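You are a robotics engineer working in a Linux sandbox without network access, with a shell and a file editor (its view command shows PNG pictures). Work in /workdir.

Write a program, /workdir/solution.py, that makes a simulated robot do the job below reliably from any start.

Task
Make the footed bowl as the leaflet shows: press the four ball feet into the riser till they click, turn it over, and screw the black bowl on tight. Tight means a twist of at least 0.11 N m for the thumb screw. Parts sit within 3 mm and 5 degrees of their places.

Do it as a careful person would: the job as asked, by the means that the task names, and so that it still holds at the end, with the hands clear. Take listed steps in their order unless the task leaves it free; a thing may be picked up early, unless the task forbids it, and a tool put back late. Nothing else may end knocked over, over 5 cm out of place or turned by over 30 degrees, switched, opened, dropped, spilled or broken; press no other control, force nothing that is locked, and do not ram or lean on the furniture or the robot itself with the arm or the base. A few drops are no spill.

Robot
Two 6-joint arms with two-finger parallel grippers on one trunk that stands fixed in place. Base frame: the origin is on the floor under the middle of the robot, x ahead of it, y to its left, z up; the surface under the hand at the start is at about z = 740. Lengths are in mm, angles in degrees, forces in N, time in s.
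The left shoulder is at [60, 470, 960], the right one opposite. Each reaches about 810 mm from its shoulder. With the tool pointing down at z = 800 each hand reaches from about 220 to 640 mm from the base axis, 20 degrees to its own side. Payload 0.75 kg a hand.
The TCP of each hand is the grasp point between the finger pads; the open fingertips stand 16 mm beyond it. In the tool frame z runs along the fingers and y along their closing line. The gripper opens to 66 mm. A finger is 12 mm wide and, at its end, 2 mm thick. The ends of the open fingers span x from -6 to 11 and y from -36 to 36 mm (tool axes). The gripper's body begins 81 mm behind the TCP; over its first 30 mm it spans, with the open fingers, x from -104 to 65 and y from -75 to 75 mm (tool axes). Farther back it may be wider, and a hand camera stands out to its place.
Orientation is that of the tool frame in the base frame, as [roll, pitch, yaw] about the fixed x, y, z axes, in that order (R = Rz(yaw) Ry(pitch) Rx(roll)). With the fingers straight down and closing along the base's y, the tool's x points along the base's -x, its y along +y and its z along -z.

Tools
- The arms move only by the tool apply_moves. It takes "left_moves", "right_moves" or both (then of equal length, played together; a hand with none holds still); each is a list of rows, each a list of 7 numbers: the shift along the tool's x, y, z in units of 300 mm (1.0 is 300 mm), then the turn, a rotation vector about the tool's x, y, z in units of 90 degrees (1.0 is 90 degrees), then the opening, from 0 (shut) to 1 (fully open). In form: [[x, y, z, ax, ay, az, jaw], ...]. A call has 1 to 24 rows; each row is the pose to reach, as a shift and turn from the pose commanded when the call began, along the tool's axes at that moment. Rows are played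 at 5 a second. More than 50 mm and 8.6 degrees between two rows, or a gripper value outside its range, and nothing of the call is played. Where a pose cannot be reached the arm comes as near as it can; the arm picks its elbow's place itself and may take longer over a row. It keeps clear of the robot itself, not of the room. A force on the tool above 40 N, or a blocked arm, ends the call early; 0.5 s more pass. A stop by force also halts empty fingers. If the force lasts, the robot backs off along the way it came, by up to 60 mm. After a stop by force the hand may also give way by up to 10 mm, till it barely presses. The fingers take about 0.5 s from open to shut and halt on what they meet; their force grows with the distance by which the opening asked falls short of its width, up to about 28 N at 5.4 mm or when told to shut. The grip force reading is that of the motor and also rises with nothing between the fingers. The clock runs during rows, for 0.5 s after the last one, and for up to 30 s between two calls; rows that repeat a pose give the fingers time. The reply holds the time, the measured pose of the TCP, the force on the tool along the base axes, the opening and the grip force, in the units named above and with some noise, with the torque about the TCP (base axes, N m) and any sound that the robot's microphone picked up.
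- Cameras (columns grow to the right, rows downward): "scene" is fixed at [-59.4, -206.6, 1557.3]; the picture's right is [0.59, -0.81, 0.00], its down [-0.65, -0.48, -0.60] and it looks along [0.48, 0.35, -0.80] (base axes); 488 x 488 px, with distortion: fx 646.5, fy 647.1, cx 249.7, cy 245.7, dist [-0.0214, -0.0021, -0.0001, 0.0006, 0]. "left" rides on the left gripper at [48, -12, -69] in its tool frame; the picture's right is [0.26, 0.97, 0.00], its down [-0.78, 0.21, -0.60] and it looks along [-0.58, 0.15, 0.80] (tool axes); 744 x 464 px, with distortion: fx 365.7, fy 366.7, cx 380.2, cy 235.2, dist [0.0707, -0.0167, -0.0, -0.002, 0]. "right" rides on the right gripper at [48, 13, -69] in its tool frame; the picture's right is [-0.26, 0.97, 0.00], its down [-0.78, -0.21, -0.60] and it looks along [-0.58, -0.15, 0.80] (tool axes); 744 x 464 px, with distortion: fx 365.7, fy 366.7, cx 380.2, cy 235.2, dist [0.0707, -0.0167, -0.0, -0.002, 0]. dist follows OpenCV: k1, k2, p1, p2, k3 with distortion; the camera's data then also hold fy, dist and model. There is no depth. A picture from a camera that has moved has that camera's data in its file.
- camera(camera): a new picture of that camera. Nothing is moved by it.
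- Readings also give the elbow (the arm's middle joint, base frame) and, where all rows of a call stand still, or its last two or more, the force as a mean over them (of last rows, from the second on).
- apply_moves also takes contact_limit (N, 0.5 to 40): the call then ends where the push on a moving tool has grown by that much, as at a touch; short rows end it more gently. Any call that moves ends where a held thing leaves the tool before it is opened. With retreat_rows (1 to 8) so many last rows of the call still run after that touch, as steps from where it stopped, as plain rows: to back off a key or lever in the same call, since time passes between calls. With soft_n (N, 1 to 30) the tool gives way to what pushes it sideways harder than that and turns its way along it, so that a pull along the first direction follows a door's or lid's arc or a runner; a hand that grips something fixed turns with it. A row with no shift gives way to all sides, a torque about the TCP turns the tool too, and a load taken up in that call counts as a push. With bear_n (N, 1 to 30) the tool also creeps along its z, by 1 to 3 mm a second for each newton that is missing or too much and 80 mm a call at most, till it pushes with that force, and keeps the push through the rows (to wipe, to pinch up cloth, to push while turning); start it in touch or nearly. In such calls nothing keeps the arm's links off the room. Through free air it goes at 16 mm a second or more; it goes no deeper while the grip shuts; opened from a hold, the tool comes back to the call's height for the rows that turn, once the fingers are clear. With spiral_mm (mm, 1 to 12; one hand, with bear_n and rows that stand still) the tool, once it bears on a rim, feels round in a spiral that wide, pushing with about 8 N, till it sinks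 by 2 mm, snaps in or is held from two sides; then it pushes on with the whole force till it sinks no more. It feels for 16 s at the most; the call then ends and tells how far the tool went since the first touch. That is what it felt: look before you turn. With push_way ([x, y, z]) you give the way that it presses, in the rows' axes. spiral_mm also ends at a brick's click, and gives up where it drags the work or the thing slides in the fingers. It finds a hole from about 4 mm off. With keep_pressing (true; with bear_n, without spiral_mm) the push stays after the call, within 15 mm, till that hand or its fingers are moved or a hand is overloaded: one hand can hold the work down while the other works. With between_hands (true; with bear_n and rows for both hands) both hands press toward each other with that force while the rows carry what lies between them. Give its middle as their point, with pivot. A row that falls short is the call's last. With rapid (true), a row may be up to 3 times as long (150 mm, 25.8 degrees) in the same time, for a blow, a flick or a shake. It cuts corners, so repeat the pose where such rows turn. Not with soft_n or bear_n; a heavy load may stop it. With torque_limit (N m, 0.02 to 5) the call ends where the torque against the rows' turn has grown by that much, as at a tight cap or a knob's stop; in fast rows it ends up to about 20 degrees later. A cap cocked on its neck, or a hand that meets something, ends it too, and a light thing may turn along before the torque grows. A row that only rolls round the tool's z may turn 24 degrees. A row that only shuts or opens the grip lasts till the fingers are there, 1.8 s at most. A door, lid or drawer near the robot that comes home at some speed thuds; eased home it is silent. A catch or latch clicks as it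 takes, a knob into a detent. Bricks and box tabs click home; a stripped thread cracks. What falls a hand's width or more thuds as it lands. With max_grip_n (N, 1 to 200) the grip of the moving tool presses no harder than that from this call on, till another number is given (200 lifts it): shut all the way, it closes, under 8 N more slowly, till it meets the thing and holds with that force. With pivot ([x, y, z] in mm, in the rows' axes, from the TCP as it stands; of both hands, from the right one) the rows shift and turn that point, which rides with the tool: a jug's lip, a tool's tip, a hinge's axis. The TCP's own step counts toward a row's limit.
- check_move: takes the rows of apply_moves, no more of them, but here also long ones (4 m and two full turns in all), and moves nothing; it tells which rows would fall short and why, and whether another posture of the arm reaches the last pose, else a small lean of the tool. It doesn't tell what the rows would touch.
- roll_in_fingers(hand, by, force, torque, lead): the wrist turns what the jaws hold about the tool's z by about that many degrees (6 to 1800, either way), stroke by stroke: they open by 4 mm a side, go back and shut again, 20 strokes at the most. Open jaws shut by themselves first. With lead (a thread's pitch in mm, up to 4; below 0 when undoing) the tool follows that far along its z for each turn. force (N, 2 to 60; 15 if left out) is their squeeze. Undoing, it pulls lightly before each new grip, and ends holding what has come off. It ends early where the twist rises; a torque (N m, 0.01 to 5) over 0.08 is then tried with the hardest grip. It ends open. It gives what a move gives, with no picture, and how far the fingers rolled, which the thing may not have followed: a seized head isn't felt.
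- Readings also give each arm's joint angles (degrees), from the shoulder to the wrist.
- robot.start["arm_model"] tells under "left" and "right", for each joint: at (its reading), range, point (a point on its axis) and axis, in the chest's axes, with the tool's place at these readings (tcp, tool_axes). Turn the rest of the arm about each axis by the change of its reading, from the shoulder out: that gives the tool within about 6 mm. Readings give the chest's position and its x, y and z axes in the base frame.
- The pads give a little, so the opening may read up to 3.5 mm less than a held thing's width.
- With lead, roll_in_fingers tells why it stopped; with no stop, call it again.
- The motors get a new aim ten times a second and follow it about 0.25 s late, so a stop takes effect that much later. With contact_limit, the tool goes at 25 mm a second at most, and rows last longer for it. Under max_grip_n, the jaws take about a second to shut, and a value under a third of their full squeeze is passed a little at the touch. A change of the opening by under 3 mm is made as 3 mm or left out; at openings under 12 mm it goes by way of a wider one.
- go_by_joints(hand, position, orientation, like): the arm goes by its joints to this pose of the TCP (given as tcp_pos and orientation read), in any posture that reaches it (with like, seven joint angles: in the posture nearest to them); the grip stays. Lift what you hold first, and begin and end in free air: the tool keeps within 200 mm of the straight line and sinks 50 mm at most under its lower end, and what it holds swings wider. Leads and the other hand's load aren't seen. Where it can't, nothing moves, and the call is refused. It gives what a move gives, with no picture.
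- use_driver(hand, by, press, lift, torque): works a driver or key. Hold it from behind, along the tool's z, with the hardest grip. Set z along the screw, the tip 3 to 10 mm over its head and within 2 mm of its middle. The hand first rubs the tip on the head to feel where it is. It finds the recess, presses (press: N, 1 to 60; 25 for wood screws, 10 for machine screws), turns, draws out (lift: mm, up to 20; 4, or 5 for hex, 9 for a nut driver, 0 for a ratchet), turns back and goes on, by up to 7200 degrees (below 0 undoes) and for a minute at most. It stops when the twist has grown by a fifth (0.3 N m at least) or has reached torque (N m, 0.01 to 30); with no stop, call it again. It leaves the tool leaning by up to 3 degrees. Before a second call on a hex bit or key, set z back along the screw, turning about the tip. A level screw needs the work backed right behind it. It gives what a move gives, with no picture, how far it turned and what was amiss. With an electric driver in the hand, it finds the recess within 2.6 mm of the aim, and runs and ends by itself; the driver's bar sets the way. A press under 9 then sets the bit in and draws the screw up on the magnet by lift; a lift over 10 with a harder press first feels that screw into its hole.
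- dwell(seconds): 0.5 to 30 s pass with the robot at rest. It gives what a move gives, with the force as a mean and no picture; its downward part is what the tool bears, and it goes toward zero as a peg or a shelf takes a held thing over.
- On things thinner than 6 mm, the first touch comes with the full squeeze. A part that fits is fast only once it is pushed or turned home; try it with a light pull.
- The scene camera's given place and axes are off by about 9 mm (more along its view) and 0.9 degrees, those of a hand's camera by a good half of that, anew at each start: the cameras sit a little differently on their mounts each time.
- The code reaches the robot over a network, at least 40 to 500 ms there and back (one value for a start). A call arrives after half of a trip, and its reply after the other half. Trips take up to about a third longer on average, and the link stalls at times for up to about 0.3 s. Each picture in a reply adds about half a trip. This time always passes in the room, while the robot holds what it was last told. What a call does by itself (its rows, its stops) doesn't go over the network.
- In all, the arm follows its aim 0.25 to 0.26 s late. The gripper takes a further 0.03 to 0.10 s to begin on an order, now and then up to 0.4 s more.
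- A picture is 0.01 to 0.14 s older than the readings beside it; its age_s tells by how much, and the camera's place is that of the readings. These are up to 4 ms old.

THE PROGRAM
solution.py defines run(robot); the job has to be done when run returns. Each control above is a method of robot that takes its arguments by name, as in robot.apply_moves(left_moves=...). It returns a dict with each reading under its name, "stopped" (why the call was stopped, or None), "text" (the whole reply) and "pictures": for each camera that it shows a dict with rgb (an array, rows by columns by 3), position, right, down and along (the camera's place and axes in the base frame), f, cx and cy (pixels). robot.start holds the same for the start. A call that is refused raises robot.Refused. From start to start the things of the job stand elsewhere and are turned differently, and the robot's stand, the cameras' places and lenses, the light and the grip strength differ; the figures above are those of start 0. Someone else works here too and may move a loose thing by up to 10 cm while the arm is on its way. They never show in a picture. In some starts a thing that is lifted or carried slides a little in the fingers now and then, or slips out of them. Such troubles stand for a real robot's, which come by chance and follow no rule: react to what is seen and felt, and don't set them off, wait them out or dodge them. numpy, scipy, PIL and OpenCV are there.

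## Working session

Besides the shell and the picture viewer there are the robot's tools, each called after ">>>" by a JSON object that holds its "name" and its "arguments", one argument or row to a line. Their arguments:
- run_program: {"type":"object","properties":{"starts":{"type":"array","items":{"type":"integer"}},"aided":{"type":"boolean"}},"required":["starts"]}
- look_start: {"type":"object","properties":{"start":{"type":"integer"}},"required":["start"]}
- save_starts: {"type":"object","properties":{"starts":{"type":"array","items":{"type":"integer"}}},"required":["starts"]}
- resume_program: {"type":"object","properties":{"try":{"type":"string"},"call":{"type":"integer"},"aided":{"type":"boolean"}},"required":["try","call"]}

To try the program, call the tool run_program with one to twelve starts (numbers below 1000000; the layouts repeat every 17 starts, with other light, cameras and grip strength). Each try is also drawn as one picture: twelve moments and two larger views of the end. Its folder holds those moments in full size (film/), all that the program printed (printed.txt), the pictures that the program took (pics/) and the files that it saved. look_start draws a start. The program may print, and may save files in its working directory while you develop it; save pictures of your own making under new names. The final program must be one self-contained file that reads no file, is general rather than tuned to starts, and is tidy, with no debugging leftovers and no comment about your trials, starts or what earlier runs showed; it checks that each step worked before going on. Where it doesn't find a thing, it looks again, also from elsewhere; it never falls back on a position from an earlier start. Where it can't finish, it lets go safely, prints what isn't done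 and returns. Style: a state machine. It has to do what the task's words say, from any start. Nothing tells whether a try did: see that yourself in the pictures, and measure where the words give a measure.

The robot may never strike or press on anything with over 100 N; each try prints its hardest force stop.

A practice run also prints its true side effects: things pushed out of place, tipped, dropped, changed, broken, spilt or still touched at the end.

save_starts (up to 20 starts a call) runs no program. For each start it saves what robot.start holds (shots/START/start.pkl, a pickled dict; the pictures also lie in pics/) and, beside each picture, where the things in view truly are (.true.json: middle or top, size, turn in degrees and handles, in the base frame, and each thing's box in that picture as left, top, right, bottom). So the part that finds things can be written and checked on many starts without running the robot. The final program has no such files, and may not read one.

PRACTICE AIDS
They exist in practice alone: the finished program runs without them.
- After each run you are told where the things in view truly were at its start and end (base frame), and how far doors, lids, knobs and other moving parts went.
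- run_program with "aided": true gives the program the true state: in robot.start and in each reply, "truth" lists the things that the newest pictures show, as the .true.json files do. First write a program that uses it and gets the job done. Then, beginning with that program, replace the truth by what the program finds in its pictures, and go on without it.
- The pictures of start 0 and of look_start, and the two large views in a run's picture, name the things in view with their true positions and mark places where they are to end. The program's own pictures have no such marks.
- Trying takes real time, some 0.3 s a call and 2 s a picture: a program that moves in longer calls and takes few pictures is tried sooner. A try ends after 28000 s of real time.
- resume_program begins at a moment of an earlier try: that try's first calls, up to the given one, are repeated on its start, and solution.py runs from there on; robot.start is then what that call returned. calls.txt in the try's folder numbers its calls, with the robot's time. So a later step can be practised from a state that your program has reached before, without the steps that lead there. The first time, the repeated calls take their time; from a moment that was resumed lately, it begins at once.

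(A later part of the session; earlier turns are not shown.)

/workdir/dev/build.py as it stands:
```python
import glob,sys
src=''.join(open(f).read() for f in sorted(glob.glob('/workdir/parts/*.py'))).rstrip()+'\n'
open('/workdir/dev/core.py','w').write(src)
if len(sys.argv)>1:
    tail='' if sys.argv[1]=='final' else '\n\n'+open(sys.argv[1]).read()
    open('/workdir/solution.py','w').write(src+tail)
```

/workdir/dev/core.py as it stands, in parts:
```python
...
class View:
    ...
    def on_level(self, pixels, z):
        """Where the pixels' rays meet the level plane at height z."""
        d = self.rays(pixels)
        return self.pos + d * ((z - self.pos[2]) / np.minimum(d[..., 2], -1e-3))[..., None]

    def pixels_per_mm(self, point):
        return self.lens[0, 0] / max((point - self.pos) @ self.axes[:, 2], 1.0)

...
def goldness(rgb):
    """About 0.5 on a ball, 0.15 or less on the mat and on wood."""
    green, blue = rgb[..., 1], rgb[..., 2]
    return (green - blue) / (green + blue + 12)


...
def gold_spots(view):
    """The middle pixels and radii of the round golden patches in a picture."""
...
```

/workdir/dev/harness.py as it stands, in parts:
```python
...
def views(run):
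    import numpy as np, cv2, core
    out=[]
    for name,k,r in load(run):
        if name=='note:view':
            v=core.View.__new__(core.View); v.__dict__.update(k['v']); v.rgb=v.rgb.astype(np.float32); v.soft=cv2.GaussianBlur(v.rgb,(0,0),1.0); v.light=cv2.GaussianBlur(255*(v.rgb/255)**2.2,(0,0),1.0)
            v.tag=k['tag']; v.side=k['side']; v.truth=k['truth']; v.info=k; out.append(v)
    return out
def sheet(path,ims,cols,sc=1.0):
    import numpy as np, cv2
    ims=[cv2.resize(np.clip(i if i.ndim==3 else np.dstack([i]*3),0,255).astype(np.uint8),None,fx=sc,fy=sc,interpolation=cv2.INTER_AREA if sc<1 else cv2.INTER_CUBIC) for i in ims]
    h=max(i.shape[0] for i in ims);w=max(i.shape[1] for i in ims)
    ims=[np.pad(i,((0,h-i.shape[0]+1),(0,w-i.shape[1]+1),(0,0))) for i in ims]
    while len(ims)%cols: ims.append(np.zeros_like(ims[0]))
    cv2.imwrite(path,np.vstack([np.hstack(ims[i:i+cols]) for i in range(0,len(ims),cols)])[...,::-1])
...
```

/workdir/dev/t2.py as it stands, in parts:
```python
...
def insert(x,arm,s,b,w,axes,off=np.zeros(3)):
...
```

```bash
cd /workdir/dev && python3 build.py && cat > /tmp/a.py <<'E'
import sys; sys.path.insert(0,'/workdir/dev')
from harness import *
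vs=views('009_start8')
print([(i,v.side[0],v.tag) for i,v in enumerate(vs)])
sel=[v for v in vs if v.tag in('survey',) and v.side=='left'][:4]+[v for v in vs if v.tag in('thumb screw','black bowl')]
sheet('/workdir/tmp/a.png',[v.rgb for v in sel[:8]],2,0.9)
E
python3 /tmp/a.py
```

```text
[(0, 'r', 'start'), (1, 'l', 'start'), (2, 'l', 'survey'), (3, 'l', 'survey'), (4, 'l', 'survey'), (5, 'l', 'survey'), (6, 'l', 'survey'), (7, 'l', 'survey'), (8, 'l', 'survey'), (9, 'r', 'survey'), (10, 'r', 'survey'), (11, 'r', 'survey'), (12, 'r', 'survey'), (13, 'r', 'survey'), (14, 'r', 'survey'), (15, 'r', 'survey'), (16, 'l', 'round riser'), (17, 'l', 'round riser'), (18, 'l', 'black bowl'), (19, 'l', 'black bowl'), (20, 'l', 'ball foot'), (21, 'l', 'ball foot'), (22, 'l', 'ball foot'), (23, 'l', 'ball foot'), (24, 'l', 'thumb screw'), (25, 'l', 'thumb screw'), (26, 'r', 'ball foot'), (27, 'r', 'ball foot'), (28, 'r', 'ball foot'), (29, 'r', 'ball foot')]
```

View /workdir/tmp/a.png

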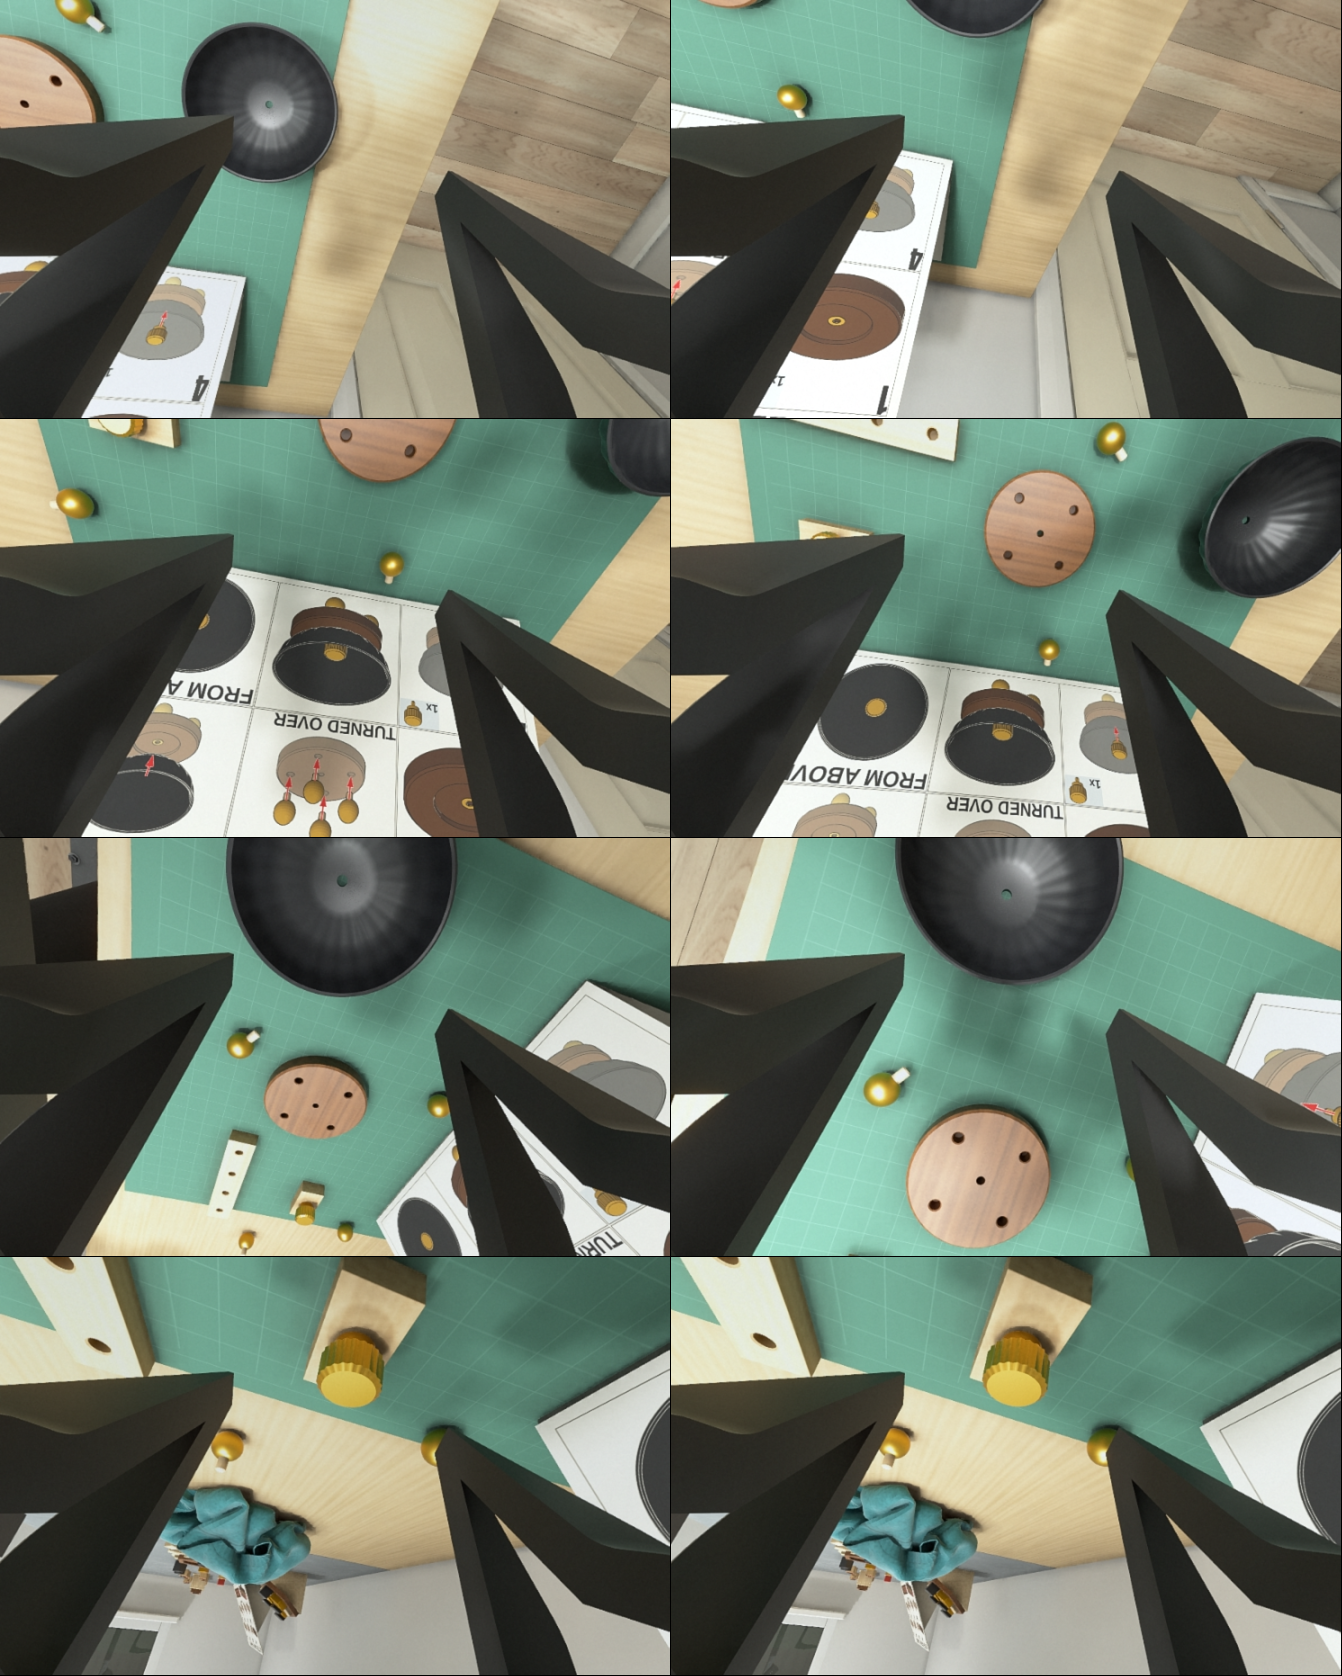

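```bash
cd /workdir/dev && cat > /tmp/a.py <<'E'
import sys; sys.path.insert(0,'/workdir/dev')
from harness import *
from core import *
vs=views('009_start7')
sel=[v for v in vs if v.tag in('survey',)]
sel=[sel[i] for i in (2,3,5,9,10,12)]
ims=[]
for v in sel:
    ims+= [v.rgb, np.clip(goldness(v.soft)*400,0,255)]
sheet('/workdir/tmp/a.png',ims,4,0.55)
E
python3 /tmp/a.py; python3 v5.py | cut -c1-200 | grep -v tilt
```

```text
2 l [521. 168. 761.]ok [ 525. -139.  761.]BAD [ 514. -109.  780.]ok 0.1s
2 r [ 528. -128.  780.]ok [ 348. -139.  761.]ok [ 584. -262.  752.]ok [ 432. -256.  752.]ok 0.1s
4 l [571. 172. 761.]ok [579.  83. 761.]ok [532. -24. 780.]ok [ 510. -120.  752.]ok 0.1s
4 r [ 486. -117.  752.]ok [510. -25. 780.]ok [557.  -5. 761.]ok [557.  90. 761.]ok 0.1s
7 l [478. 188. 761.]ok [295. 251. 761.]ok 0.1s
7 r [210. -38. 761.]BAD 0.1s
8 l [547. 197. 761.]ok [329. 184. 761.]ok [571. -93. 761.]ok [484. -39. 780.]ok 0.1s
8 r [484. -47. 780.]ok [569. -99. 761.]ok 0.1s
10 l [403.  11. 761.]ok [261.  56. 761.]ok [415. -36. 780.]ok 0.1s
10 r [421.  13. 761.]ok [ 349. -143.  752.]ok [361. -46. 761.]ok [433. -39. 780.]ok [275.  61. 761.]ok 0.1s
13 l [536.  29. 761.]ok [557. -82. 761.]ok [ 492. -154.  780.]ok 0.1s
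13 r [ 459. -259.  752.]ok [ 484. -163.  780.]ok [548. -86. 761.]ok [529.  27. 761.]ok [308. -23. 761.]ok 0.1s
```

View /workdir/tmp/a.png

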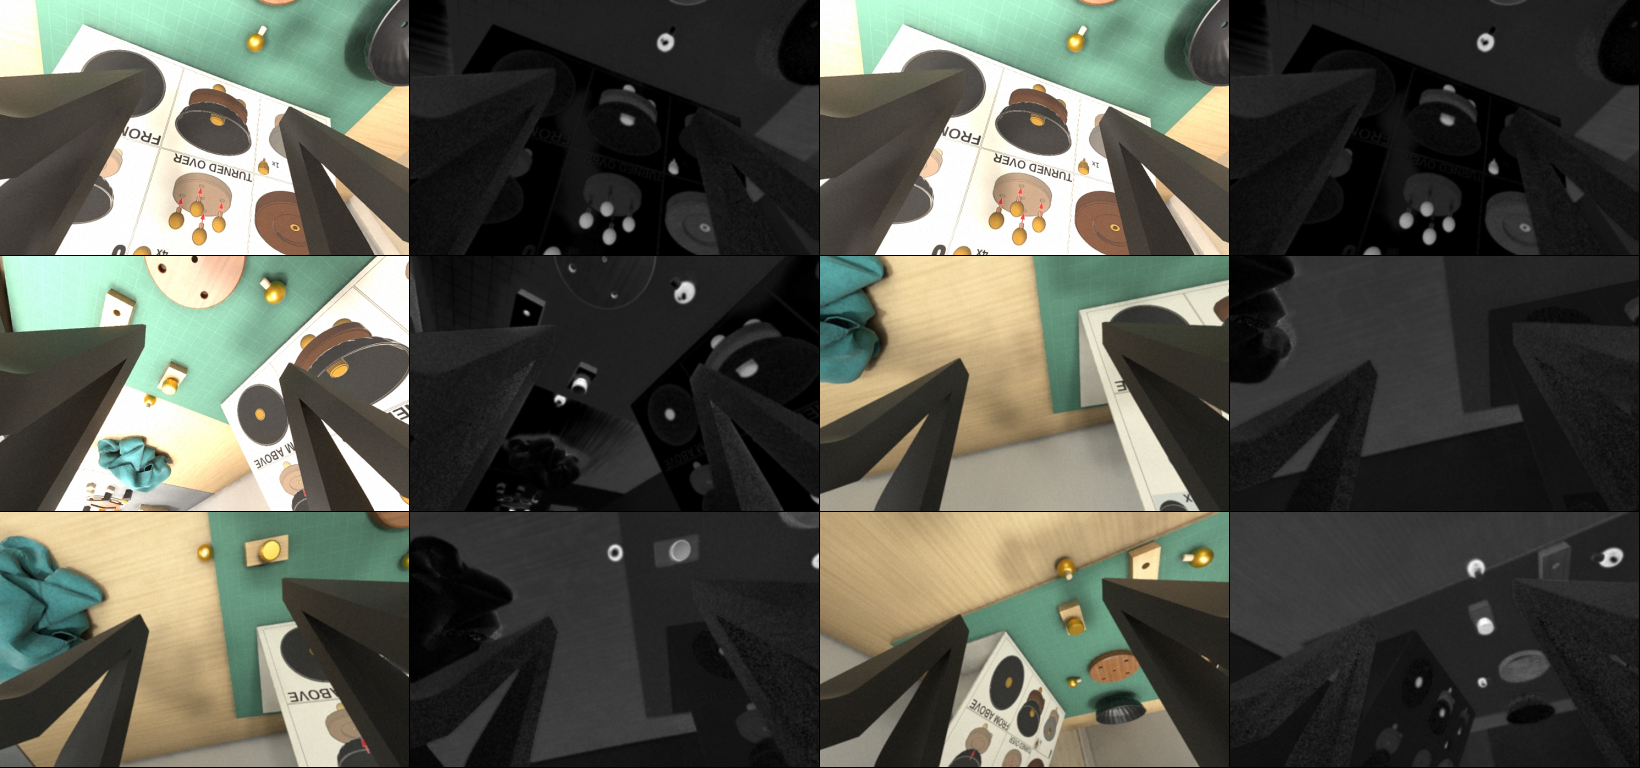

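```bash
cd /workdir/dev && cat > /tmp/a.py <<'E'
import sys; sys.path.insert(0,'/workdir/dev')
from harness import *
from core import *
np.set_printoptions(precision=0,suppress=True,linewidth=170)
vs=views('009_start7')
T={}
for v in vs:
    for t in v.truth:
        if t['name'] in('ball foot','thumb screw','round riser'): T[tuple(t['centre'])]=t['name']
print(T)
for v in vs:
    if v.tag in('survey','start'):
        print(v.side[0],v.info['fits'],v.on_grid,v.pos,[ (v.on_level(p,761)[:2],round(r/v.pixels_per_mm(v.on_level(p,761)))) for p,r in gold_spots(v) if v.on_level(p,761)[0]<540][:5])
E
python3 /tmp/a.py | sed 's/array//g'
```

```text
{(380.0, 183.0, 758.0): 'round riser', (237.0, -30.0, 760.0): 'ball foot', (392.0, -99.0, 757.0): 'ball foot', (476.0, 192.0, 760.0): 'ball foot', (297.0, 258.0, 760.0): 'ball foot', (413.0, -11.0, 770.0): 'thumb screw'}
r (1, 1) True [ 297.  -60. 1070.] [(([430., -22.]), 15), (([ 394., -113.]), 5), (([ 402., -108.]), 5)]
l (1, 0) True [ 301.  282. 1129.] []
l (2, 0) True [ 299.  386. 1106.] [(([295., 255.]), 10)]
l (3, 1) True [ 349.  383. 1093.] [(([479., 193.]), 8)]
l (4, 1) True [ 424.  106. 1066.] [(([479., 189.]), 12)]
l (5, 1) True [ 424.  105. 1066.] [(([478., 189.]), 12)]
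l (6, 2) True [ 272.   69. 1076.] [(([296., 250.]), 12), (([480., 186.]), 10), (([233., -23.]), 7)]
l (7, 3) True [ 375.  254. 1017.] [(([479., 190.]), 10), (([411., -18.]), 7), (([391., -83.]), 6)]
l (8, 4) True [ 399.  102. 1025.] [(([478., 188.]), 12), (([295., 252.]), 12)]
r (1, 2) False [ 299. -386. 1107.] [(([ 374., -148.]), 8), (([ 367., -139.]), 4)]
r (1, 3) False [ 348. -389. 1093.] []
r (2, 4) True [ 422. -106. 1069.] []
r (3, 4) True [ 389.  -89. 1098.] [(([411., -20.]), 14), (([ 391., -114.]), 12), (([474., 166.]), 10)]
r (4, 4) True [ 270.  -73. 1078.] [(([229., -43.]), 12), (([420., -13.]), 14), (([ 388., -104.]), 6)]
r (5, 4) True [ 377. -257. 1017.] [(([210., -38.]), 12), (([393.,  -0.]), 14), (([ 377., -113.]), 8), (([452., 173.]), 7)]
r (5, 4) False [ 393. -102. 1026.] []
```

```bash
cd /workdir/dev && cat > /tmp/a.py <<'E'
import sys; sys.path.insert(0,'/workdir/dev')
from harness import *
from core import *
ims=[]
def colourful(rgb):
    top=rgb.max(-1); return (top-rgb.min(-1))/(top+30)
for run in ('009_start2','009_start4','009_start7','009_start8','009_start10','009_start13'):
    vs=views(run)
    for v in [v for v in vs if v.tag=='black bowl'][:2]:
        ims+=[v.rgb, np.clip(colourful(v.soft)*800,0,255)]
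        print(run,v.info['target'],v.pos.round())
sheet('/workdir/tmp/a.png',ims,4,0.55)
E
python3 /tmp/a.py | cut -c1-230
```

```text
009_start2 {'name': 'black bowl', 'centre': [487.0, 355.0, 772.0], 'size': [136.0, 136.0, 50.0], 'yaw': 174.0, 'tilt': 18, 'foot_top_z': [727.0, 818.0]} [ 468.  395. 1003.]
009_start2 {'name': 'black bowl', 'centre': [487.0, 355.0, 772.0], 'size': [136.0, 136.0, 50.0], 'yaw': 174.0, 'tilt': 18, 'foot_top_z': [727.0, 818.0]} [552. 493. 950.]
009_start4 {'name': 'black bowl', 'centre': [494.0, 419.0, 774.0], 'size': [136.0, 136.0, 50.0], 'yaw': -71.0, 'tilt': 0, 'foot_top_z': [749.0, 799.0]} [ 472.  462. 1018.]
009_start4 {'name': 'black bowl', 'centre': [494.0, 419.0, 774.0], 'size': [136.0, 136.0, 50.0], 'yaw': -71.0, 'tilt': 0, 'foot_top_z': [749.0, 799.0]} [562. 566. 960.]
009_start7 {'name': 'black bowl', 'centre': [410.0, 377.0, 774.0], 'size': [136.0, 136.0, 50.0], 'yaw': 39.0, 'tilt': 0, 'foot_top_z': [749.0, 799.0]} [ 387.  416. 1011.]
009_start7 {'name': 'black bowl', 'centre': [410.0, 377.0, 774.0], 'size': [136.0, 136.0, 50.0], 'yaw': 39.0, 'tilt': 0, 'foot_top_z': [749.0, 799.0]} [473. 519. 957.]
009_start8 {'name': 'black bowl', 'centre': [363.0, 347.0, 774.0], 'size': [136.0, 136.0, 50.0], 'yaw': 98.0, 'tilt': 0, 'foot_top_z': [749.0, 799.0]} [ 342.  390. 1018.]
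009_start8 {'name': 'black bowl', 'centre': [363.0, 347.0, 774.0], 'size': [136.0, 136.0, 50.0], 'yaw': 98.0, 'tilt': 0, 'foot_top_z': [749.0, 799.0]} [ 366.  264. 1008.]
009_start10 {'name': 'black bowl', 'centre': [452.0, 317.0, 774.0], 'size': [136.0, 136.0, 50.0], 'yaw': -36.0, 'tilt': 0, 'foot_top_z': [749.0, 799.0]} [ 431.  359. 1006.]
009_start10 {'name': 'black bowl', 'centre': [452.0, 317.0, 774.0], 'size': [136.0, 136.0, 50.0], 'yaw': -36.0, 'tilt': 0, 'foot_top_z': [749.0, 799.0]} [519. 457. 954.]
009_start13 {'name': 'black bowl', 'centre': [372.0, 179.0, 774.0], 'size': [136.0, 136.0, 50.0], 'yaw': -177.0, 'tilt': 0, 'foot_top_z': [749.0, 799.0]} [ 355.  218. 1013.]
009_start13 {'name': 'black bowl', 'centre': [372.0, 179.0, 774.0], 'size': [136.0, 136.0, 50.0], 'yaw': -177.0, 'tilt': 0, 'foot_top_z': [749.0, 799.0]} [441. 321. 958.]
```

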